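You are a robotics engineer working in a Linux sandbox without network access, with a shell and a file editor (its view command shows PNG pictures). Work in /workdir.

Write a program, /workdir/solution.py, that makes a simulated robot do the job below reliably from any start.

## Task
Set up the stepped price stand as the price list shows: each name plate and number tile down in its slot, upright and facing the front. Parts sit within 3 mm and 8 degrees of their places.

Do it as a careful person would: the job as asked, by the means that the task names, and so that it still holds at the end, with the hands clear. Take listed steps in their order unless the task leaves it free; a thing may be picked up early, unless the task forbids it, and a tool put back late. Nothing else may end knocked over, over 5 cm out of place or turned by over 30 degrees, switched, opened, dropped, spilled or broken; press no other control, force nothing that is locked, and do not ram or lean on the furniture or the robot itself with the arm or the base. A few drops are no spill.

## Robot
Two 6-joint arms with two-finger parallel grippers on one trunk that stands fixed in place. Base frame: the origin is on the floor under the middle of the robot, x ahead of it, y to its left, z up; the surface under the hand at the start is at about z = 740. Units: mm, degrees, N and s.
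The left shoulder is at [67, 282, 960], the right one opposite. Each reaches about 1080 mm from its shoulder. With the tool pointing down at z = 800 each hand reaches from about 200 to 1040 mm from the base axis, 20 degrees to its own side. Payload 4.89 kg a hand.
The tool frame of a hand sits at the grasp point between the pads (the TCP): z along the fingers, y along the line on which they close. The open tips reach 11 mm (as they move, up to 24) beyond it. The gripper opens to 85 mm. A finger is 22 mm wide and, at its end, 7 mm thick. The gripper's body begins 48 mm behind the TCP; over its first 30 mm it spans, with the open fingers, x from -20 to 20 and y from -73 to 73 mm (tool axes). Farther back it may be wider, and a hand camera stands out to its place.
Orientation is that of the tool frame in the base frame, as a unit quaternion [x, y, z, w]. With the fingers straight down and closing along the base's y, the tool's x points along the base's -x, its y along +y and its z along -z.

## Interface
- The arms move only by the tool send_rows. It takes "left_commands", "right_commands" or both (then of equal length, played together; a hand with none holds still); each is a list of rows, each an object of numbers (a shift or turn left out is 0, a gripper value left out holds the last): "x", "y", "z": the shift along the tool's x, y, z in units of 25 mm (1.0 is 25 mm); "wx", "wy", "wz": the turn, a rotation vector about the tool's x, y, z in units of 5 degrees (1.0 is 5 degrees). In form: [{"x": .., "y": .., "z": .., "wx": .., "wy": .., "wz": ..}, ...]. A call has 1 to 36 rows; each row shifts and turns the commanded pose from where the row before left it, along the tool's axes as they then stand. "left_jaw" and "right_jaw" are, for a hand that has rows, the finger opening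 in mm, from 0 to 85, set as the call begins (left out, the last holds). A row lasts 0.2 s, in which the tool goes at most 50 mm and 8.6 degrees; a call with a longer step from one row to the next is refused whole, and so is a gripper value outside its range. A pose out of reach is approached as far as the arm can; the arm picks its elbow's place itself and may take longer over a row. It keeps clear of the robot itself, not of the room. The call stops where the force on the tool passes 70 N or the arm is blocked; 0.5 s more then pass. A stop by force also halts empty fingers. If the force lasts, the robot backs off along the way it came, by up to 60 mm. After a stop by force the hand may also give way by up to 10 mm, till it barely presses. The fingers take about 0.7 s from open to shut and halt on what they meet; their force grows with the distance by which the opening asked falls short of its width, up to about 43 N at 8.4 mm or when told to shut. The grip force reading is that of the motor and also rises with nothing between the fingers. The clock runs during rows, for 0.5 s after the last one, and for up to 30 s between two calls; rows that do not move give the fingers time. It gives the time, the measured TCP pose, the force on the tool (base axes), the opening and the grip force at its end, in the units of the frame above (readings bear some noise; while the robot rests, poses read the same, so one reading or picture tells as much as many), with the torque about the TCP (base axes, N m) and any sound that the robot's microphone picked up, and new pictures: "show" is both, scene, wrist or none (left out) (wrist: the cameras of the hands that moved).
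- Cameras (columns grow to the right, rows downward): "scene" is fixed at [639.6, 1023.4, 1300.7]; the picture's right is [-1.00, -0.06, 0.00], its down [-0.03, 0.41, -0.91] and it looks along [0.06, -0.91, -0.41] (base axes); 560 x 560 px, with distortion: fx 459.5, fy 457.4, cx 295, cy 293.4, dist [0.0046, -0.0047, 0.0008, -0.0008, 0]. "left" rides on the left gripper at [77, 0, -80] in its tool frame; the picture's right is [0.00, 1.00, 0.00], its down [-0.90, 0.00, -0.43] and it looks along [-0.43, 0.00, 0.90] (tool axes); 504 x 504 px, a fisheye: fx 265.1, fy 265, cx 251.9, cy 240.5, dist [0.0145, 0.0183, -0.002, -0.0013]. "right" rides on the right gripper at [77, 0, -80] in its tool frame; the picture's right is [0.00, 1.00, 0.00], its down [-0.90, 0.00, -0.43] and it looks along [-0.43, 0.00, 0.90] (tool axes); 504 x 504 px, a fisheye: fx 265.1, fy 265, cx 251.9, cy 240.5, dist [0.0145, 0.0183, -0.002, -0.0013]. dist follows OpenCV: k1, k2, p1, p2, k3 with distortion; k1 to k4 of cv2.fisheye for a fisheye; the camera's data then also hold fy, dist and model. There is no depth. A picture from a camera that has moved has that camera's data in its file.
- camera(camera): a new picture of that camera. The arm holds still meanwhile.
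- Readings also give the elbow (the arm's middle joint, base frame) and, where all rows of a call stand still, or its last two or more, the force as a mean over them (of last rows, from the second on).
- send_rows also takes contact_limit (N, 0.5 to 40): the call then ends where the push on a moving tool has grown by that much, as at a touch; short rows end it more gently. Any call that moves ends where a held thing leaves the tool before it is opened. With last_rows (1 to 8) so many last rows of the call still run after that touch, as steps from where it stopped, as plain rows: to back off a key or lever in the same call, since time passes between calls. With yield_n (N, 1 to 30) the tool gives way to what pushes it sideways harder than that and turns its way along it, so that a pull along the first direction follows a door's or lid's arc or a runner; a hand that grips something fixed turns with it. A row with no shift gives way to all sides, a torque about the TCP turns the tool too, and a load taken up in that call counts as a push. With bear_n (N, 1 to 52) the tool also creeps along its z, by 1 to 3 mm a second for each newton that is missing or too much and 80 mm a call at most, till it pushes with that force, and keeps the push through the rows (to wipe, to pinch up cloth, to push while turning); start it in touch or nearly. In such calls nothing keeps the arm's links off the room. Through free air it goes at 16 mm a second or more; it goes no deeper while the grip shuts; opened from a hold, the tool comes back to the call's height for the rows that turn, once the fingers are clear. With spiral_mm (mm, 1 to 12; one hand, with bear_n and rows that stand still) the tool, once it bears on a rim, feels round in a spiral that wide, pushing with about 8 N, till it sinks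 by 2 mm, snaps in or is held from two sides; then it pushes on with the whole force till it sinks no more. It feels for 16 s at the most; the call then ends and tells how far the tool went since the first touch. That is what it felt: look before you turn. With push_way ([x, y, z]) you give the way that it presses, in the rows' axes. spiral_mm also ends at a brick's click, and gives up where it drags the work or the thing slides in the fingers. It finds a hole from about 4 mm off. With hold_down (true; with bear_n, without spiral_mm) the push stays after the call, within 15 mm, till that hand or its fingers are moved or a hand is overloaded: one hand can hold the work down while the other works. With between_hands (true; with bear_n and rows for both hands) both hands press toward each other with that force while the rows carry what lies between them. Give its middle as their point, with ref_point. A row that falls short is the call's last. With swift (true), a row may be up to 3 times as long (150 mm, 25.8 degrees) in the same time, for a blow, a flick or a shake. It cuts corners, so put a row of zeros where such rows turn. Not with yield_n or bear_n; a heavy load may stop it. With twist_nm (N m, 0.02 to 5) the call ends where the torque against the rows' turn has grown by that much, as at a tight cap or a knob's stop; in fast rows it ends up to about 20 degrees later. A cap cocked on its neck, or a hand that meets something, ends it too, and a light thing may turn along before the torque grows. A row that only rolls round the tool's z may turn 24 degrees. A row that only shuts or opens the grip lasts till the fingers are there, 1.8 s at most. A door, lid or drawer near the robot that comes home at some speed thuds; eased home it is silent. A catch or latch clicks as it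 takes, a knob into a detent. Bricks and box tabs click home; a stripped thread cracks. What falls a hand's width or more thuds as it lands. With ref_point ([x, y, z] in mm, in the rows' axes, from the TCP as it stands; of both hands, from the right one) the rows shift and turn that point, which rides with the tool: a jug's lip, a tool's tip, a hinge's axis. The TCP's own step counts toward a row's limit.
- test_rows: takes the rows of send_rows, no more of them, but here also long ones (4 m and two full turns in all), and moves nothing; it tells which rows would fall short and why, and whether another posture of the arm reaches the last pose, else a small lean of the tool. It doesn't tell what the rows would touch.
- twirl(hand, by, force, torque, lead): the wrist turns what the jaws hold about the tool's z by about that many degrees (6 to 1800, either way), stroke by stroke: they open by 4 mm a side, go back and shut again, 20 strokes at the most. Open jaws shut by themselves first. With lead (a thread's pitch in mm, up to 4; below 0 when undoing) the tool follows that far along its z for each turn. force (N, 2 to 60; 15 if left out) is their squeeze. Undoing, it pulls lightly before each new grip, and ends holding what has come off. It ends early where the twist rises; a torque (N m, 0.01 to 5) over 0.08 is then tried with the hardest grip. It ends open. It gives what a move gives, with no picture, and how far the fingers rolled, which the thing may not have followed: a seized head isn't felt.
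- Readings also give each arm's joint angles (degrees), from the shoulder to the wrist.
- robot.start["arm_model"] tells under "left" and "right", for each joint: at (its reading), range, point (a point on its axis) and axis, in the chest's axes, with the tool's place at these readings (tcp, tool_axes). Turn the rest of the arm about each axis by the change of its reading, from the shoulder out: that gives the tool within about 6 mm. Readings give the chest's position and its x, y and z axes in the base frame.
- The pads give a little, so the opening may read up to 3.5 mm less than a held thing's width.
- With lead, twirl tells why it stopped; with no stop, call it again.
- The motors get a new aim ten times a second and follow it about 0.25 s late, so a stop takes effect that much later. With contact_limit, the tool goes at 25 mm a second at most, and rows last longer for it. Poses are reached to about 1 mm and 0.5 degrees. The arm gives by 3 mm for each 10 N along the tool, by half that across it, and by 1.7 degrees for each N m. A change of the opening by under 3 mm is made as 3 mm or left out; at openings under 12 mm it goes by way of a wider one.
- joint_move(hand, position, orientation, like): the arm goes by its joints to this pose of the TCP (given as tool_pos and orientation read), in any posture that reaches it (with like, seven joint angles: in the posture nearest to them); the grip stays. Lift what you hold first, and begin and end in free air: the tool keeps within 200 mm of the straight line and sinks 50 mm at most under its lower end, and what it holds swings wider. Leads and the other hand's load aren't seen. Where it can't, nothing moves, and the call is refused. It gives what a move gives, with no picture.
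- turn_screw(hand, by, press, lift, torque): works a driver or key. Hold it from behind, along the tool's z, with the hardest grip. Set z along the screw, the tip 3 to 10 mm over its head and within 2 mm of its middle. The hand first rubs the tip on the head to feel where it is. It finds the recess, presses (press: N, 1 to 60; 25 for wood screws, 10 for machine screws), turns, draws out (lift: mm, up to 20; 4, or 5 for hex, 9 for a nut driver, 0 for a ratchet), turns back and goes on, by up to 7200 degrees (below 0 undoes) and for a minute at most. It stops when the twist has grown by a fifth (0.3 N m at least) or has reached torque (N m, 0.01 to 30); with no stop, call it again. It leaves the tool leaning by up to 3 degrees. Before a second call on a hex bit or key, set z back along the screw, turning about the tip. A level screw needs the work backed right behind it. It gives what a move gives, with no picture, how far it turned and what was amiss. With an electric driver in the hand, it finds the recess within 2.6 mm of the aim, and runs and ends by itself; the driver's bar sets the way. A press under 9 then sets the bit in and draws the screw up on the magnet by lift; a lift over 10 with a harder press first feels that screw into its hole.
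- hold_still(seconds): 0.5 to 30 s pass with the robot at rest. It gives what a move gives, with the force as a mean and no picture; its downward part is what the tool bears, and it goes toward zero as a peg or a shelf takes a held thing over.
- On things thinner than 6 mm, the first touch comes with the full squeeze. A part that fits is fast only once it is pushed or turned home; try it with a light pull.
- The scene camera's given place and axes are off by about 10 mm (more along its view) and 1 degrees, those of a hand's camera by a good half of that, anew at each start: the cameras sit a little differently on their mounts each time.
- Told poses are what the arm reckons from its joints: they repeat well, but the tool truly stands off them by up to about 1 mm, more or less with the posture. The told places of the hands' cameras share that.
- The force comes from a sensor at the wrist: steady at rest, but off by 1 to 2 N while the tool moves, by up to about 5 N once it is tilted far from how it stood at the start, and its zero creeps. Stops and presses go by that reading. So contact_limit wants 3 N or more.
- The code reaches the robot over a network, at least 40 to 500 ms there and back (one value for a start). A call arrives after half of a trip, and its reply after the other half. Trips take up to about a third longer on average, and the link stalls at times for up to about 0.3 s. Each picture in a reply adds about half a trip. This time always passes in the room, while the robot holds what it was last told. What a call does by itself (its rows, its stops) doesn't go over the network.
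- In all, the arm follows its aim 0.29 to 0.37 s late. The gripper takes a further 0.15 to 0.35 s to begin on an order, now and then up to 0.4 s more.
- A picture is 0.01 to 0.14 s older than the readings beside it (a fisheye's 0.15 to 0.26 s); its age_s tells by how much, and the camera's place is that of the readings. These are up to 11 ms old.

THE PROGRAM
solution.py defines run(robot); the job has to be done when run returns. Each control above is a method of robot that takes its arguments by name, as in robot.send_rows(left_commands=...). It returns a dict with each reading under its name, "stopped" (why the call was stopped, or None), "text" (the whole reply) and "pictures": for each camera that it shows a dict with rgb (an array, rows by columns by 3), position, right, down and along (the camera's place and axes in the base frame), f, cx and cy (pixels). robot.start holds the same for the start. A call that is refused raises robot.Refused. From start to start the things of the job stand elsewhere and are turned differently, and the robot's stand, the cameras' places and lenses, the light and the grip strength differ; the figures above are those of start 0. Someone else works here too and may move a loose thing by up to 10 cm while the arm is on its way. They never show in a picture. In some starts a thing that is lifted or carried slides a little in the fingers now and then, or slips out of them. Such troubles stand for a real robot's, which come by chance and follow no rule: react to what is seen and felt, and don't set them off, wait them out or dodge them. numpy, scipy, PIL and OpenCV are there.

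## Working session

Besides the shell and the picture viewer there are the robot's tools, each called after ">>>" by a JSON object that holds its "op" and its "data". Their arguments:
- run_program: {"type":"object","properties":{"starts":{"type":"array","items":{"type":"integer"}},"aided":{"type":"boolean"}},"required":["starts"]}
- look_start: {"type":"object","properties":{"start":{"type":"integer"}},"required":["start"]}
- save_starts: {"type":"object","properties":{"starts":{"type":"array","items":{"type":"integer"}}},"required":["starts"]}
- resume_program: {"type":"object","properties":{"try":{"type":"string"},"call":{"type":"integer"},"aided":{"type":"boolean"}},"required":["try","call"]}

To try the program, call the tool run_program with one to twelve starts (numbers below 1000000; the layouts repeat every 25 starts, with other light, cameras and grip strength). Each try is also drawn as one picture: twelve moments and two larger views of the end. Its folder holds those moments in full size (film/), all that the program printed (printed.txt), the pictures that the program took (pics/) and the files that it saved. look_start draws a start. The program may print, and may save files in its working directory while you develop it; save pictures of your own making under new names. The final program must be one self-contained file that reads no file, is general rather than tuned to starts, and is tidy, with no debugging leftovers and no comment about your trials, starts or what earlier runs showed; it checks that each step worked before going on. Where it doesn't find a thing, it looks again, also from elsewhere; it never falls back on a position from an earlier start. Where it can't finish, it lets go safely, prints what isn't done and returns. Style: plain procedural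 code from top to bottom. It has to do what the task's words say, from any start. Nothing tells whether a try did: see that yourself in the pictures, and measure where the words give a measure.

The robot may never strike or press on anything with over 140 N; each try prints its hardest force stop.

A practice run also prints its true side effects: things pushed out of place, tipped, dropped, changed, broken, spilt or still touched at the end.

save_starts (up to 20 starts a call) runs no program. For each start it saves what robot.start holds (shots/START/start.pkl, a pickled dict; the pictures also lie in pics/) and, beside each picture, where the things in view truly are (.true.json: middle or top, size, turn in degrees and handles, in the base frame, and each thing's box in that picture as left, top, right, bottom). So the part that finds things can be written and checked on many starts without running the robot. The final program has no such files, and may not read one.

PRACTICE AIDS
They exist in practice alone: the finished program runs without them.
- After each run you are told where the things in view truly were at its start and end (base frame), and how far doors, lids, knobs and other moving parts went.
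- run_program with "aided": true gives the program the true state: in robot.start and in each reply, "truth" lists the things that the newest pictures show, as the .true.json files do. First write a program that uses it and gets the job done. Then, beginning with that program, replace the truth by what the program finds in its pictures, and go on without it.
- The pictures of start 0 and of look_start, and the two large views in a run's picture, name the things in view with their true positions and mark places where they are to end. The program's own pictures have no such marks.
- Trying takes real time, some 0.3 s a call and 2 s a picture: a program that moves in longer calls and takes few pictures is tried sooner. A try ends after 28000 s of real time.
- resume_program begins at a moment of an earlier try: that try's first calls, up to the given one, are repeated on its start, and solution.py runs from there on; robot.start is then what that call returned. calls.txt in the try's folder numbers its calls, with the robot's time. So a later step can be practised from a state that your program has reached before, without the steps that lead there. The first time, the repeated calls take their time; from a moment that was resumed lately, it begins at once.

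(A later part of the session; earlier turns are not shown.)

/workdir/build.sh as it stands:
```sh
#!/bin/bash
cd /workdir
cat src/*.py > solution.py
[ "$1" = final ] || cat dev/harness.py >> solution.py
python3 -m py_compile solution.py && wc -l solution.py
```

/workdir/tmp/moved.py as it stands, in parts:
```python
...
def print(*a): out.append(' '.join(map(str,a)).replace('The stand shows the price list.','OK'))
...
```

```bash
cd /workdir && python3 - <<'E'
import re,glob
for f in sorted(glob.glob('src/*.py')):
    s=open(f).read()
    print(f, repr(s[:12]), repr(s[-12:]))
E
python3 - <<'E'
s=open('/workdir/src/a_model.py').read()
open('/workdir/src/a_model.py','w').write(s.rstrip('\n')+'\n')
E
./build.sh final; python3 - <<'E'
import re
s=open('/workdir/solution.py').read()
print('4 newlines:',len(re.findall(r'\n{4,}',s)))
print([ (m.start(), s[m.start():m.end()+70]) for m in re.finditer(r'[^\n]\n{1,2}# -----',s)])
print('open(' in s, 'truth' in s, 'import os' in s)
E
cp -r src tmp/src_021; md5sum solution.py
```

```text
src/a_model.py '"""Set up th' '[2][0]])\n\n\n\n'
src/b_vision.py '# ----------' '6, 5, 5))\n\n\n'
src/c_motion.py '# ----------' 'ok from")\n\n\n'
src/d_survey.py '# ----------' 'ce list")\n\n\n'
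src/e_plan.py '# ----------' 'turn None\n\n\n'
src/e_z_lost.py '# ----------' 'ws, part)\n\n\n'
src/f_handle.py '# ----------' 'rld, arm)\n\n\n'
src/g_run.py '# ----------' 'orld, jobs)\n'
1728 solution.py
4 newlines: 0
[(17807, ')\n# ---------------------------------------------------------------- pictures\n\n')]
False False False
0e6a65908d9655ee5d026ddd20d47e68  solution.py
```

```bash
cd /workdir && printf '\n\n' >> src/a_model.py && ./build.sh final && python3 - <<'E'
import re
s=open('/workdir/solution.py').read()
print('4 newlines:',len(re.findall(r'\n{4,}',s)))
print([ (m.start(), s[m.start():m.end()+70]) for m in re.finditer(r'[^\n]\n{1,2}# -----',s)])
E
rm -rf tmp/src_021; cp -r src tmp/src_021; md5sum solution.py; cat tmp/ends.py
```

```text
1730 solution.py
4 newlines: 0
[]
03a1fe3781d6d999087a8ab74785a173  solution.py
import sys,glob,cv2,numpy as np,re
rows=[]
for d in sorted(sum([glob.glob('/workdir/runs/'+a) for a in sys.argv[1:]],[])):
    P=sorted(glob.glob(d+'/pics/*.png')+glob.glob(d+'/pics/*.jpg'),key=lambda p:int(re.findall(r'(\d+)_\w+\.\w+$',p)[0]))[-4:]
    ims=[]
    for p in (P[0],P[1],P[3]):
        im=cv2.imread(p)[10:330,30:474].astype('f4');im=np.clip((im/np.percentile(im,99))**.75*255,0,255).astype('u1')
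        ims.append(im)
    r=np.hstack(ims);cv2.putText(r,d.split('start')[-1],(4,20),0,.7,(0,255,0),2);rows.append(r)
cv2.imwrite('/workdir/tmp/a.png',np.vstack(rows))
```

>>> {"op": "run_program", "data": {"starts": [200,201,202,203,204,205,206,207,208,209,210,211]}}

```text
start 200: the program ran to its end; ended at 1066 s after 377 calls; force stops 0; side effects: none; picture: runs/021_start200/film.png
truly, at the start (base frame, mm): stepped price stand middle [739.0, 109.0, 809.0], turned -136.0 degrees; kilo name plate middle [842.0, 347.0, 772.0], turned -133.0 degrees; number six tile middle [657.0, -108.0, 772.0], turned -131.0 degrees; number four tile middle [520.0, -128.0, 772.0], turned -131.0 degrees; number nine tile middle [553.0, -227.0, 772.0], turned -131.0 degrees; number zero tile middle [522.0, 11.0, 772.0], turned -131.0 degrees; takeaway name plate middle [1065.0, 324.0, 772.0], turned -133.0 degrees; number one tile middle [417.0, -109.0, 772.0], turned -131.0 degrees; number nine tile middle [518.0, -267.0, 772.0], turned -131.0 degrees; number five tile middle [485.0, -168.0, 772.0], turned -131.0 degrees; number zero tile middle [487.0, -29.0, 772.0], turned -131.0 degrees; burger name plate middle [908.0, 286.0, 772.0], turned -133.0 degrees; number one tile middle [382.0, -148.0, 772.0], turned -131.0 degrees; number three tile middle [555.0, -88.0, 772.0], turned -131.0 degrees; number eight tile middle [587.0, -188.0, 772.0], turned -131.0 degrees; number zero tile middle [452.0, -69.0, 772.0], turned -131.0 degrees
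truly, at the end (base frame, mm): stepped price stand middle [739.0, 109.0, 809.0], turned -136.0 degrees; kilo name plate middle [840.0, 126.0, 874.0], turned -136.0 degrees; number six tile middle [775.0, 64.0, 874.0], turned -136.0 degrees; number four tile middle [749.0, 39.0, 874.0], turned -136.0 degrees; number nine tile middle [715.0, 6.0, 874.0], turned -136.0 degrees; number zero tile middle [689.0, -19.0, 874.0], turned -136.0 degrees; takeaway name plate middle [808.0, 158.0, 842.0], turned -136.0 degrees; number one tile middle [743.0, 96.0, 842.0], turned -136.0 degrees; number nine tile middle [718.0, 71.0, 842.0], turned -136.0 degrees; number five tile middle [684.0, 38.0, 842.0], turned -136.0 degrees; number zero tile middle [658.0, 13.0, 842.0], turned -136.0 degrees; burger name plate middle [778.0, 191.0, 810.0], turned -136.0 degrees; number one tile middle [713.0, 128.0, 810.0], turned -136.0 degrees; number three tile middle [687.0, 104.0, 810.0], turned -136.0 degrees; number eight tile middle [652.0, 70.0, 810.0], turned -136.0 degrees; number zero tile middle [626.0, 45.0, 810.0], turned -136.0 degrees
The stand shows the price list.

start 201: the program ran to its end; ended at 861 s after 365 calls; force stops 0; side effects: none; picture: runs/021_start201/film.png
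truly, at the start (base frame, mm): stepped price stand middle [572.0, 506.0, 809.0], turned -82.0 degrees; kilo name plate middle [402.0, 758.0, 772.0], turned -87.0 degrees; number six tile middle [590.0, 293.0, 772.0], turned -87.0 degrees; number four tile middle [505.0, 183.0, 772.0], turned -87.0 degrees; number nine tile middle [598.0, 134.0, 772.0], turned -87.0 degrees; number zero tile middle [411.0, 285.0, 772.0], turned -87.0 degrees; takeaway name plate middle [574.0, 903.0, 772.0], turned -87.0 degrees; number one tile middle [418.0, 126.0, 772.0], turned -87.0 degrees; number nine tile middle [600.0, 81.0, 772.0], turned -87.0 degrees; number five tile middle [508.0, 130.0, 772.0], turned -87.0 degrees; number zero tile middle [413.0, 232.0, 772.0], turned -87.0 degrees; burger name plate middle [492.0, 764.0, 772.0], turned -87.0 degrees; number one tile middle [420.0, 73.0, 772.0], turned -87.0 degrees; number three tile middle [503.0, 236.0, 772.0], turned -87.0 degrees; number eight tile middle [595.0, 187.0, 772.0], turned -87.0 degrees; number zero tile middle [415.0, 179.0, 772.0], turned -87.0 degrees
truly, at the end (base frame, mm): stepped price stand middle [572.0, 506.0, 809.0], turned -82.0 degrees; kilo name plate middle [617.0, 598.0, 874.0], turned -82.0 degrees; number six tile middle [630.0, 509.0, 874.0], turned -82.0 degrees; number four tile middle [634.0, 473.0, 874.0], turned -82.0 degrees; number nine tile middle [642.0, 426.0, 874.0], turned -82.0 degrees; number zero tile middle [646.0, 391.0, 874.0], turned -82.0 degrees; takeaway name plate middle [573.0, 592.0, 842.0], turned -82.0 degrees; number one tile middle [541.0, 496.0, 810.0], turned -82.0 degrees; number nine tile middle [590.0, 467.0, 842.0], turned -82.0 degrees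; number five tile middle [513.0, 371.0, 778.0], turned -82.0 degrees; number zero tile middle [557.0, 378.0, 810.0], turned -82.0 degrees; burger name plate middle [528.0, 585.0, 810.0], turned -82.0 degrees; number one tile middle [585.0, 503.0, 842.0], turned -82.0 degrees; number three tile middle [545.0, 461.0, 810.0], turned -82.0 degrees; number eight tile middle [553.0, 414.0, 810.0], turned -82.0 degrees; number zero tile middle [602.0, 384.0, 842.0], turned -82.0 degrees
A tile slid in the fingers.
The stand shows the price list.

start 202: the program ran to its end; ended at 1092 s after 410 calls; force stops 0; side effects: none; picture: runs/021_start202/film.png
truly, at the start (base frame, mm): stepped price stand middle [804.0, -41.0, 809.0], turned -134.0 degrees; kilo name plate middle [893.0, 289.0, 772.0], turned -138.0 degrees; number six tile middle [692.0, -220.0, 772.0], turned -136.0 degrees; number four tile middle [553.0, -229.0, 772.0], turned -136.0 degrees; number nine tile middle [578.0, -331.0, 772.0], turned -136.0 degrees; number zero tile middle [567.0, -91.0, 772.0], turned -136.0 degrees; takeaway name plate middle [1113.0, 245.0, 772.0], turned -138.0 degrees; number one tile middle [453.0, -201.0, 772.0], turned -136.0 degrees; number nine tile middle [540.0, -367.0, 772.0], turned -136.0 degrees; number five tile middle [515.0, -266.0, 772.0], turned -136.0 degrees; number zero tile middle [529.0, -127.0, 772.0], turned -136.0 degrees; burger name plate middle [953.0, 222.0, 772.0], turned -138.0 degrees; number one tile middle [414.0, -238.0, 772.0], turned -136.0 degrees; number three tile middle [591.0, -192.0, 772.0], turned -136.0 degrees; number eight tile middle [616.0, -294.0, 772.0], turned -136.0 degrees; number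 zero tile middle [491.0, -164.0, 772.0], turned -136.0 degrees
truly, at the end (base frame, mm): stepped price stand middle [804.0, -41.0, 809.0], turned -134.0 degrees; kilo name plate middle [905.0, -21.0, 874.0], turned -134.0 degrees; number six tile middle [842.0, -86.0, 874.0], turned -134.0 degrees; number four tile middle [817.0, -111.0, 874.0], turned -134.0 degrees; number nine tile middle [785.0, -80.0, 842.0], turned -134.0 degrees; number zero tile middle [694.0, -109.0, 810.0], turned -134.0 degrees; takeaway name plate middle [873.0, 11.0, 842.0], turned -134.0 degrees; number one tile middle [810.0, -54.0, 842.0], turned -134.0 degrees; number nine tile middle [784.0, -145.0, 874.0], turned -134.0 degrees; number five tile middle [751.0, -114.0, 842.0], turned -134.0 degrees; number zero tile middle [727.0, -140.0, 842.0], turned -134.0 degrees; burger name plate middle [840.0, 42.0, 810.0], turned -134.0 degrees; number one tile middle [778.0, -23.0, 810.0], turned -134.0 degrees; number three tile middle [753.0, -49.0, 810.0], turned -134.0 degrees; number eight tile middle [719.0, -83.0, 810.0], turned -134.0 degrees; number zero tile middle [758.0, -171.0, 874.0], turned -134.0 degrees
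The stand shows the price list.

start 203: the program ran to its end; ended at 1134 s after 407 calls; force stops 0; side effects: none; picture: runs/021_start203/film.png
truly, at the start (base frame, mm): stepped price stand middle [800.0, -29.0, 809.0], turned -131.0 degrees; kilo name plate middle [862.0, 279.0, 772.0], turned -124.0 degrees; number six tile middle [658.0, -178.0, 772.0], turned -130.0 degrees; number four tile middle [521.0, -202.0, 772.0], turned -130.0 degrees; number nine tile middle [556.0, -300.0, 772.0], turned -130.0 degrees; number zero tile middle [520.0, -62.0, 772.0], turned -130.0 degrees; takeaway name plate middle [1086.0, 288.0, 772.0], turned -124.0 degrees; number one tile middle [418.0, -184.0, 772.0], turned -130.0 degrees; number nine tile middle [522.0, -341.0, 772.0], turned -130.0 degrees; number five tile middle [487.0, -242.0, 772.0], turned -130.0 degrees; number zero tile middle [486.0, -103.0, 772.0], turned -130.0 degrees; burger name plate middle [936.0, 229.0, 772.0], turned -124.0 degrees; number one tile middle [384.0, -225.0, 772.0], turned -130.0 degrees; number three tile middle [555.0, -161.0, 772.0], turned -130.0 degrees; number eight tile middle [590.0, -259.0, 772.0], turned -130.0 degrees; number zero tile middle [452.0, -144.0, 772.0], turned -130.0 degrees
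truly, at the end (base frame, mm): stepped price stand middle [800.0, -29.0, 809.0], turned -131.0 degrees; kilo name plate middle [899.0, -3.0, 874.0], turned -131.0 degrees; number six tile middle [840.0, -71.0, 874.0], turned -131.0 degrees; number four tile middle [817.0, -98.0, 874.0], turned -131.0 degrees; number nine tile middle [783.0, -69.0, 842.0], turned -131.0 degrees; number zero tile middle [728.0, -132.0, 842.0], turned -131.0 degrees; takeaway name plate middle [865.0, 27.0, 842.0], turned -131.0 degrees; number one tile middle [772.0, -12.0, 810.0], turned -131.0 degrees; number nine tile middle [786.0, -134.0, 874.0], turned -131.0 degrees; number five tile middle [659.0, -74.0, 778.0], turned -131.0 degrees; number zero tile middle [694.0, -103.0, 810.0], turned -131.0 degrees; burger name plate middle [832.0, 56.0, 810.0], turned -131.0 degrees; number one tile middle [806.0, -42.0, 842.0], turned -131.0 degrees; number three tile middle [749.0, -39.0, 810.0], turned -131.0 degrees; number eight tile middle [717.0, -76.0, 810.0], turned -131.0 degrees; number zero tile middle [762.0, -162.0, 874.0], turned -131.0 degrees
A tile slid in the fingers.
The stand shows the price list.

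start 204: the program ran to its end; ended at 971 s after 356 calls; force stops 0; side effects: none; picture: runs/021_start204/film.png
truly, at the start (base frame, mm): stepped price stand middle [491.0, 567.0, 809.0], turned 9.0 degrees; kilo name plate middle [326.0, 821.0, 772.0], turned -94.0 degrees; number six tile middle [536.0, 344.0, 772.0], turned -83.0 degrees; number four tile middle [461.0, 227.0, 772.0], turned -83.0 degrees; number nine tile middle [557.0, 186.0, 772.0], turned -83.0 degrees; number zero tile middle [358.0, 321.0, 772.0], turned -83.0 degrees; takeaway name plate middle [514.0, 943.0, 772.0], turned -94.0 degrees; number one tile middle [378.0, 163.0, 772.0], turned -83.0 degrees; number nine tile middle [564.0, 134.0, 772.0], turned -83.0 degrees; number five tile middle [467.0, 175.0, 772.0], turned -83.0 degrees; number zero tile middle [364.0, 268.0, 772.0], turned -83.0 degrees; burger name plate middle [415.0, 815.0, 772.0], turned -94.0 degrees; number one tile middle [385.0, 110.0, 772.0], turned -83.0 degrees; number three tile middle [454.0, 280.0, 772.0], turned -83.0 degrees; number eight tile middle [550.0, 239.0, 772.0], turned -83.0 degrees; number zero tile middle [371.0, 215.0, 772.0], turned -83.0 degrees
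truly, at the end (base frame, mm): stepped price stand middle [491.0, 567.0, 809.0], turned 9.0 degrees; kilo name plate middle [397.0, 611.0, 874.0], turned 9.0 degrees; number six tile middle [486.0, 625.0, 874.0], turned 9.0 degrees; number four tile middle [522.0, 630.0, 874.0], turned 9.0 degrees; number nine tile middle [569.0, 638.0, 874.0], turned 9.0 degrees; number zero tile middle [604.0, 644.0, 874.0], turned 9.0 degrees; takeaway name plate middle [405.0, 566.0, 842.0], turned 9.0 degrees; number one tile middle [500.0, 536.0, 810.0], turned 9.0 degrees; number nine tile middle [530.0, 587.0, 842.0], turned 9.0 degrees; number five tile middle [626.0, 511.0, 778.0], turned 9.0 degrees; number zero tile middle [619.0, 555.0, 810.0], turned 9.0 degrees; burger name plate middle [412.0, 522.0, 810.0], turned 9.0 degrees; number one tile middle [493.0, 580.0, 842.0], turned 9.0 degrees; number three tile middle [536.0, 542.0, 810.0], turned 9.0 degrees; number eight tile middle [583.0, 550.0, 810.0], turned 9.0 degrees; number zero tile middle [612.0, 599.0, 842.0], turned 9.0 degrees
The stand shows the price list.

start 205: the program ran to its end; ended at 981 s after 387 calls; force stops 0; side effects: none; picture: runs/021_start205/film.png
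truly, at the start (base frame, mm): stepped price stand middle [834.0, 97.0, 809.0], turned -138.0 degrees; kilo name plate middle [888.0, 407.0, 772.0], turned -134.0 degrees; number six tile middle [710.0, -98.0, 772.0], turned -136.0 degrees; number four tile middle [571.0, -106.0, 772.0], turned -136.0 degrees; number nine tile middle [595.0, -208.0, 772.0], turned -136.0 degrees; number zero tile middle [586.0, 32.0, 772.0], turned -136.0 degrees; takeaway name plate middle [1110.0, 380.0, 772.0], turned -134.0 degrees; number one tile middle [471.0, -78.0, 772.0], turned -136.0 degrees; number nine tile middle [557.0, -244.0, 772.0], turned -136.0 degrees; number five tile middle [533.0, -143.0, 772.0], turned -136.0 degrees; number zero tile middle [547.0, -4.0, 772.0], turned -136.0 degrees; burger name plate middle [953.0, 345.0, 772.0], turned -134.0 degrees; number one tile middle [432.0, -114.0, 772.0], turned -136.0 degrees; number three tile middle [609.0, -70.0, 772.0], turned -136.0 degrees; number eight tile middle [633.0, -171.0, 772.0], turned -136.0 degrees; number zero tile middle [509.0, -41.0, 772.0], turned -136.0 degrees
truly, at the end (base frame, mm): stepped price stand middle [834.0, 97.0, 809.0], turned -138.0 degrees; kilo name plate middle [936.0, 111.0, 874.0], turned -137.0 degrees; number six tile middle [870.0, 50.0, 874.0], turned -138.0 degrees; number four tile middle [842.0, 26.0, 874.0], turned -137.0 degrees; number nine tile middle [812.0, 59.0, 842.0], turned -137.0 degrees; number zero tile middle [720.0, 36.0, 810.0], turned -138.0 degrees; takeaway name plate middle [906.0, 144.0, 842.0], turned -138.0 degrees; number one tile middle [839.0, 84.0, 842.0], turned -138.0 degrees; number nine tile middle [807.0, -6.0, 874.0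], turned -137.0 degrees; number five tile middle [689.0, 69.0, 778.0], turned -138.0 degrees; number zero tile middle [750.0, 3.0, 842.0], turned -138.0 degrees; burger name plate middle [876.0, 178.0, 810.0], turned -138.0 degrees; number one tile middle [809.0, 116.0, 810.0], turned -138.0 degrees; number three tile middle [782.0, 92.0, 810.0], turned -138.0 degrees; number eight tile middle [746.0, 60.0, 810.0], turned -138.0 degrees; number zero tile middle [781.0, -31.0, 874.0], turned -137.0 degrees
The stand shows the price list.

start 206: the program ran to its end; ended at 1075 s after 408 calls; force stops 0; side effects: none; picture: runs/021_start206/film.png
truly, at the start (base frame, mm): stepped price stand middle [453.0, 567.0, 809.0], turned -90.0 degrees; kilo name plate middle [349.0, 806.0, 772.0], turned -90.0 degrees; number six tile middle [547.0, 322.0, 772.0], turned -92.0 degrees; number four tile middle [454.0, 220.0, 772.0], turned -92.0 degrees; number nine tile middle [542.0, 164.0, 772.0], turned -92.0 degrees; number zero tile middle [367.0, 329.0, 772.0], turned -92.0 degrees; takeaway name plate middle [529.0, 940.0, 772.0], turned -90.0 degrees; number one tile middle [362.0, 170.0, 772.0], turned -92.0 degrees; number nine tile middle [540.0, 111.0, 772.0], turned -92.0 degrees; number five tile middle [452.0, 167.0, 772.0], turned -92.0 degrees; number zero tile middle [366.0, 276.0, 772.0], turned -92.0 degrees; burger name plate middle [439.0, 806.0, 772.0], turned -90.0 degrees; number one tile middle [360.0, 117.0, 772.0], turned -92.0 degrees; number three tile middle [456.0, 273.0, 772.0], turned -92.0 degrees; number eight tile middle [544.0, 217.0, 772.0], turned -92.0 degrees; number zero tile middle [364.0, 223.0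, 772.0], turned -92.0 degrees
truly, at the end (base frame, mm): stepped price stand middle [453.0, 567.0, 809.0], turned -90.0 degrees; kilo name plate middle [510.0, 651.0, 874.0], turned -90.0 degrees; number six tile middle [511.0, 561.0, 874.0], turned -90.0 degrees; number four tile middle [511.0, 525.0, 874.0], turned -90.0 degrees; number nine tile middle [511.0, 478.0, 874.0], turned -90.0 degrees; number zero tile middle [422.0, 441.0, 810.0], turned -90.0 degrees; takeaway name plate middle [465.0, 651.0, 842.0], turned -90.0 degrees; number one tile middle [421.0, 561.0, 810.0], turned -90.0 degrees; number nine tile middle [466.0, 525.0, 842.0], turned -90.0 degrees; number five tile middle [466.0, 477.0, 842.0], turned -90.0 degrees; number zero tile middle [467.0, 441.0, 842.0], turned -90.0 degrees; burger name plate middle [420.0, 651.0, 810.0], turned -90.0 degrees; number one tile middle [466.0, 562.0, 842.0], turned -90.0 degrees; number three tile middle [421.0, 525.0, 810.0], turned -90.0 degrees; number eight tile middle [421.0, 477.0, 810.0], turned -90.0 degrees; number zero tile middle [511.0, 442.0, 874.0], turned -89.0 degrees
A plate slid in the fingers.
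A plate slipped out of the left hand.
A tile slid in the fingers.
A tile slid in the fingers.
The stand shows the price list.

start 207: the program ran to its end; ended at 1425 s after 447 calls; force stops 0; side effects: none; picture: runs/021_start207/film.png
truly, at the start (base frame, mm): stepped price stand middle [811.0, 12.0, 809.0], turned -30.0 degrees; kilo name plate middle [851.0, 275.0, 772.0], turned -130.0 degrees; number six tile middle [655.0, -184.0, 772.0], turned -137.0 degrees; number four tile middle [516.0, -190.0, 772.0], turned -137.0 degrees; number nine tile middle [538.0, -292.0, 772.0], turned -137.0 degrees; number zero tile middle [532.0, -52.0, 772.0], turned -137.0 degrees; takeaway name plate middle [1075.0, 262.0, 772.0], turned -130.0 degrees; number one tile middle [416.0, -160.0, 772.0], turned -137.0 degrees; number nine tile middle [499.0, -328.0, 772.0], turned -137.0 degrees; number five tile middle [477.0, -226.0, 772.0], turned -137.0 degrees; number zero tile middle [493.0, -88.0, 772.0], turned -137.0 degrees; burger name plate middle [920.0, 217.0, 772.0], turned -130.0 degrees; number one tile middle [377.0, -196.0, 772.0], turned -137.0 degrees; number three tile middle [555.0, -154.0, 772.0], turned -137.0 degrees; number eight tile middle [577.0, -256.0, 772.0], turned -137.0 degrees; number zero tile middle [455.0, -124.0, 772.0], turned -137.0 degrees
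truly, at the end (base frame, mm): stepped price stand middle [811.0, 12.0, 809.0], turned -30.0 degrees; kilo name plate middle [766.0, 105.0, 874.0], turned -30.0 degrees; number six tile middle [844.0, 60.0, 874.0], turned -30.0 degrees; number four tile middle [875.0, 42.0, 874.0], turned -30.0 degrees; number nine tile middle [916.0, 18.0, 874.0], turned -30.0 degrees; number zero tile middle [947.0, 0.0, 874.0], turned -30.0 degrees; takeaway name plate middle [744.0, 66.0, 842.0], turned -30.0 degrees; number one tile middle [799.0, -17.0, 810.0], turned -30.0 degrees; number nine tile middle [852.0, 3.0, 842.0], turned -30.0 degrees; number five tile middle [894.0, -21.0, 842.0], turned -30.0 degrees; number zero tile middle [903.0, -77.0, 810.0], turned -30.0 degrees; burger name plate middle [720.0, 27.0, 810.0], turned -30.0 degrees; number one tile middle [821.0, 21.0, 842.0], turned -30.0 degrees; number three tile middle [830.0, -36.0, 810.0], turned -30.0 degrees; number eight tile middle [872.0, -59.0, 810.0], turned -30.0 degrees; number zero tile middle [925.0, -38.0, 842.0], turned -30.0 degrees
A plate slipped out of the left hand.
A tile slid in the fingers.
A tile slid in the fingers.
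A tile slid in the fingers.
The stand shows the price list.

start 208: the program ran to its end; ended at 976 s after 385 calls; force stops 0; side effects: none; picture: runs/021_start208/film.png
truly, at the start (base frame, mm): stepped price stand middle [777.0, -7.0, 809.0], turned -138.0 degrees; kilo name plate middle [869.0, 296.0, 772.0], turned -135.0 degrees; number six tile middle [648.0, -179.0, 772.0], turned -133.0 degrees; number four tile middle [510.0, -196.0, 772.0], turned -133.0 degrees; number nine tile middle [540.0, -296.0, 772.0], turned -133.0 degrees; number zero tile middle [516.0, -57.0, 772.0], turned -133.0 degrees; takeaway name plate middle [1091.0, 264.0, 772.0], turned -135.0 degrees; number one tile middle [408.0, -174.0, 772.0], turned -133.0 degrees; number nine tile middle [504.0, -335.0, 772.0], turned -133.0 degrees; number five tile middle [474.0, -235.0, 772.0], turned -133.0 degrees; number zero tile middle [480.0, -96.0, 772.0], turned -133.0 degrees; burger name plate middle [932.0, 233.0, 772.0], turned -135.0 degrees; number one tile middle [372.0, -212.0, 772.0], turned -133.0 degrees; number three tile middle [546.0, -157.0, 772.0], turned -133.0 degrees; number eight tile middle [576.0, -257.0, 772.0], turned -133.0 degrees; number zero tile middle [444.0, -135.0, 772.0], turned -133.0 degrees
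truly, at the end (base frame, mm): stepped price stand middle [777.0, -7.0, 809.0], turned -138.0 degrees; kilo name plate middle [878.0, 6.0, 874.0], turned -138.0 degrees; number six tile middle [811.0, -53.0, 874.0], turned -138.0 degrees; number four tile middle [785.0, -77.0, 874.0], turned -138.0 degrees; number nine tile middle [755.0, -44.0, 842.0], turned -138.0 degrees; number zero tile middle [692.0, -100.0, 842.0], turned -138.0 degrees; takeaway name plate middle [849.0, 40.0, 842.0], turned -138.0 degrees; number one tile middle [751.0, 14.0, 810.0], turned -138.0 degrees; number nine tile middle [750.0, -109.0, 874.0], turned -138.0 degrees; number five tile middle [719.0, -76.0, 842.0], turned -138.0 degrees; number zero tile middle [722.0, -134.0, 874.0], turned -138.0 degrees; burger name plate middle [819.0, 73.0, 810.0], turned -138.0 degrees; number one tile middle [781.0, -20.0, 842.0], turned -138.0 degrees; number three tile middle [725.0, -11.0, 810.0], turned -138.0 degrees; number eight tile middle [689.0, -42.0, 810.0], turned -138.0 degrees; number zero tile middle [662.0, -66.0, 810.0], turned -138.0 degrees
The stand shows the price list.

start 209: the program ran to its end; ended at 1041 s after 382 calls; force stops 0; side effects: none; picture: runs/021_start209/film.png
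truly, at the start (base frame, mm): stepped price stand middle [868.0, 53.0, 809.0], turned 143.0 degrees; kilo name plate middle [884.0, 369.0, 772.0], turned -138.0 degrees; number six tile middle [665.0, -130.0, 772.0], turned -137.0 degrees; number four tile middle [526.0, -136.0, 772.0], turned -137.0 degrees; number nine tile middle [548.0, -238.0, 772.0], turned -137.0 degrees; number zero tile middle [542.0, 2.0, 772.0], turned -137.0 degrees; takeaway name plate middle [1104.0, 324.0, 772.0], turned -138.0 degrees; number one tile middle [426.0, -106.0, 772.0], turned -137.0 degrees; number nine tile middle [509.0, -274.0, 772.0], turned -137.0 degrees; number five tile middle [487.0, -172.0, 772.0], turned -137.0 degrees; number zero tile middle [504.0, -34.0, 772.0], turned -137.0 degrees; burger name plate middle [944.0, 302.0, 772.0], turned -138.0 degrees; number one tile middle [387.0, -142.0, 772.0], turned -137.0 degrees; number three tile middle [565.0, -100.0, 772.0], turned -137.0 degrees; number eight tile middle [587.0, -202.0, 772.0], turned -137.0 degrees; number zero tile middle [465.0, -70.0, 772.0], turned -137.0 degrees
truly, at the end (base frame, mm): stepped price stand middle [868.0, 53.0, 809.0], turned 143.0 degrees; kilo name plate middle [901.0, -44.0, 874.0], turned 143.0 degrees; number six tile middle [829.0, 9.0, 874.0], turned 143.0 degrees; number four tile middle [800.0, 31.0, 874.0], turned 143.0 degrees; number nine tile middle [762.0, 60.0, 874.0], turned 144.0 degrees; number zero tile middle [760.0, 117.0, 842.0], turned 143.0 degrees; takeaway name plate middle [929.0, -9.0, 842.0], turned 143.0 degrees; number one tile middle [856.0, 45.0, 842.0], turned 143.0 degrees; number nine tile middle [827.0, 68.0, 842.0], turned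 143.0 degrees; number five tile middle [789.0, 96.0, 842.0], turned 143.0 degrees; number zero tile middle [787.0, 154.0, 810.0], turned 143.0 degrees; burger name plate middle [956.0, 27.0, 810.0], turned 143.0 degrees; number one tile middle [883.0, 82.0, 810.0], turned 143.0 degrees; number three tile middle [854.0, 103.0, 810.0], turned 143.0 degrees; number eight tile middle [816.0, 132.0, 810.0], turned 143.0 degrees; number zero tile middle [733.0, 82.0, 874.0], turned 143.0 degrees
The stand shows the price list.

start 210: the program ran to its end; ended at 1012 s after 393 calls; force stops 0; side effects: none; picture: runs/021_start210/film.png
truly, at the start (base frame, mm): stepped price stand middle [774.0, 5.0, 809.0], turned -139.0 degrees; kilo name plate middle [891.0, 274.0, 772.0], turned -131.0 degrees; number six tile middle [695.0, -223.0, 772.0], turned -136.0 degrees; number four tile middle [557.0, -232.0, 772.0], turned -136.0 degrees; number nine tile middle [581.0, -333.0, 772.0], turned -136.0 degrees; number zero tile middle [571.0, -93.0, 772.0], turned -136.0 degrees; takeaway name plate middle [1115.0, 259.0, 772.0], turned -131.0 degrees; number one tile middle [456.0, -203.0, 772.0], turned -136.0 degrees; number nine tile middle [543.0, -370.0, 772.0], turned -136.0 degrees; number five tile middle [519.0, -268.0, 772.0], turned -136.0 degrees; number zero tile middle [532.0, -130.0, 772.0], turned -136.0 degrees; burger name plate middle [960.0, 216.0, 772.0], turned -131.0 degrees; number one tile middle [418.0, -240.0, 772.0], turned -136.0 degrees; number three tile middle [595.0, -195.0, 772.0], turned -136.0 degrees; number eight tile middle [619.0, -296.0, 772.0], turned -136.0 degrees; number zero tile middle [494.0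, -167.0, 772.0], turned -136.0 degrees
truly, at the end (base frame, mm): stepped price stand middle [774.0, 5.0, 809.0], turned -139.0 degrees; kilo name plate middle [875.0, 16.0, 874.0], turned -139.0 degrees; number six tile middle [807.0, -43.0, 874.0], turned -139.0 degrees; number four tile middle [781.0, -66.0, 874.0], turned -139.0 degrees; number nine tile middle [744.0, -97.0, 874.0], turned -139.0 degrees; number zero tile middle [717.0, -121.0, 874.0], turned -140.0 degrees; takeaway name plate middle [846.0, 51.0, 842.0], turned -139.0 degrees; number one tile middle [778.0, -8.0, 842.0], turned -139.0 degrees; number nine tile middle [751.0, -32.0, 842.0], turned -139.0 degrees; number five tile middle [714.0, -64.0, 842.0], turned -139.0 degrees; number zero tile middle [658.0, -53.0, 810.0], turned -139.0 degrees; burger name plate middle [817.0, 84.0, 810.0], turned -139.0 degrees; number one tile middle [749.0, 25.0, 810.0], turned -139.0 degrees; number three tile middle [721.0, 2.0, 810.0], turned -139.0 degrees; number eight tile middle [685.0, -29.0, 810.0], turned -139.0 degrees; number zero tile middle [688.0, -87.0, 842.0], turned -139.0 degrees
The stand shows the price list.

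start 211: the program ran to its end; ended at 1034 s after 391 calls; force stops 0; side effects: none; picture: runs/021_start211/film.png
truly, at the start (base frame, mm): stepped price stand middle [838.0, 94.0, 809.0], turned -135.0 degrees; kilo name plate middle [910.0, 403.0, 772.0], turned -141.0 degrees; number six tile middle [706.0, -77.0, 772.0], turned -130.0 degrees; number four tile middle [569.0, -100.0, 772.0], turned -130.0 degrees; number nine tile middle [604.0, -199.0, 772.0], turned -130.0 degrees; number zero tile middle [568.0, 39.0, 772.0], turned -130.0 degrees; takeaway name plate middle [1127.0, 346.0, 772.0], turned -141.0 degrees; number one tile middle [466.0, -83.0, 772.0], turned -130.0 degrees; number nine tile middle [570.0, -239.0, 772.0], turned -130.0 degrees; number five tile middle [535.0, -141.0, 772.0], turned -130.0 degrees; number zero tile middle [534.0, -2.0, 772.0], turned -130.0 degrees; burger name plate middle [966.0, 332.0, 772.0], turned -141.0 degrees; number one tile middle [432.0, -123.0, 772.0], turned -130.0 degrees; number three tile middle [603.0, -60.0, 772.0], turned -130.0 degrees; number eight tile middle [638.0, -158.0, 772.0], turned -130.0 degrees; number zero tile middle [500.0, -42.0, 772.0], turned -130.0 degrees
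truly, at the end (base frame, mm): stepped price stand middle [838.0, 94.0, 809.0], turned -135.0 degrees; kilo name plate middle [940.0, 113.0, 874.0], turned -135.0 degrees; number six tile middle [875.0, 49.0, 874.0], turned -135.0 degrees; number four tile middle [849.0, 24.0, 874.0], turned -135.0 degrees; number nine tile middle [815.0, -9.0, 874.0], turned -135.0 degrees; number zero tile middle [726.0, 29.0, 810.0], turned -135.0 degrees; takeaway name plate middle [907.0, 145.0, 842.0], turned -135.0 degrees; number one tile middle [811.0, 113.0, 810.0], turned -135.0 degrees; number nine tile middle [817.0, 56.0, 842.0], turned -135.0 degrees; number five tile middle [784.0, 23.0, 842.0], turned -135.0 degrees; number zero tile middle [758.0, -3.0, 842.0], turned -135.0 degrees; burger name plate middle [876.0, 176.0, 810.0], turned -135.0 degrees; number one tile middle [843.0, 81.0, 842.0], turned -135.0 degrees; number three tile middle [786.0, 88.0, 810.0], turned -135.0 degrees; number eight tile middle [752.0, 54.0, 810.0], turned -135.0 degrees; number zero tile middle [790.0, -35.0, 874.0], turned -135.0 degrees
A tile slid in the fingers.
The stand shows the price list.
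```

```bash
cd /workdir && ls runs/021_start200 runs/021_start200/film && python3 tmp/ends.py '021_start20[0-5]' && cp tmp/a.png tmp/ends_a.png && python3 tmp/ends.py '021_start20[6-9]' '021_start21[01]' && cp tmp/a.png tmp/ends_b.png; grep -l "truly" -r runs/021_start200 | head
```

```text
runs/021_start200:
calls.txt
film
film.png
pics
printed.txt
solution.py

runs/021_start200/film:
00_0s.png
01_56s.png
02_83s.png
03_127s.png
04_184s.png
05_259s.png
06_326s.png
07_458s.png
08_633s.png
09_830s.png
10_927s.png
11_1066s.png
```

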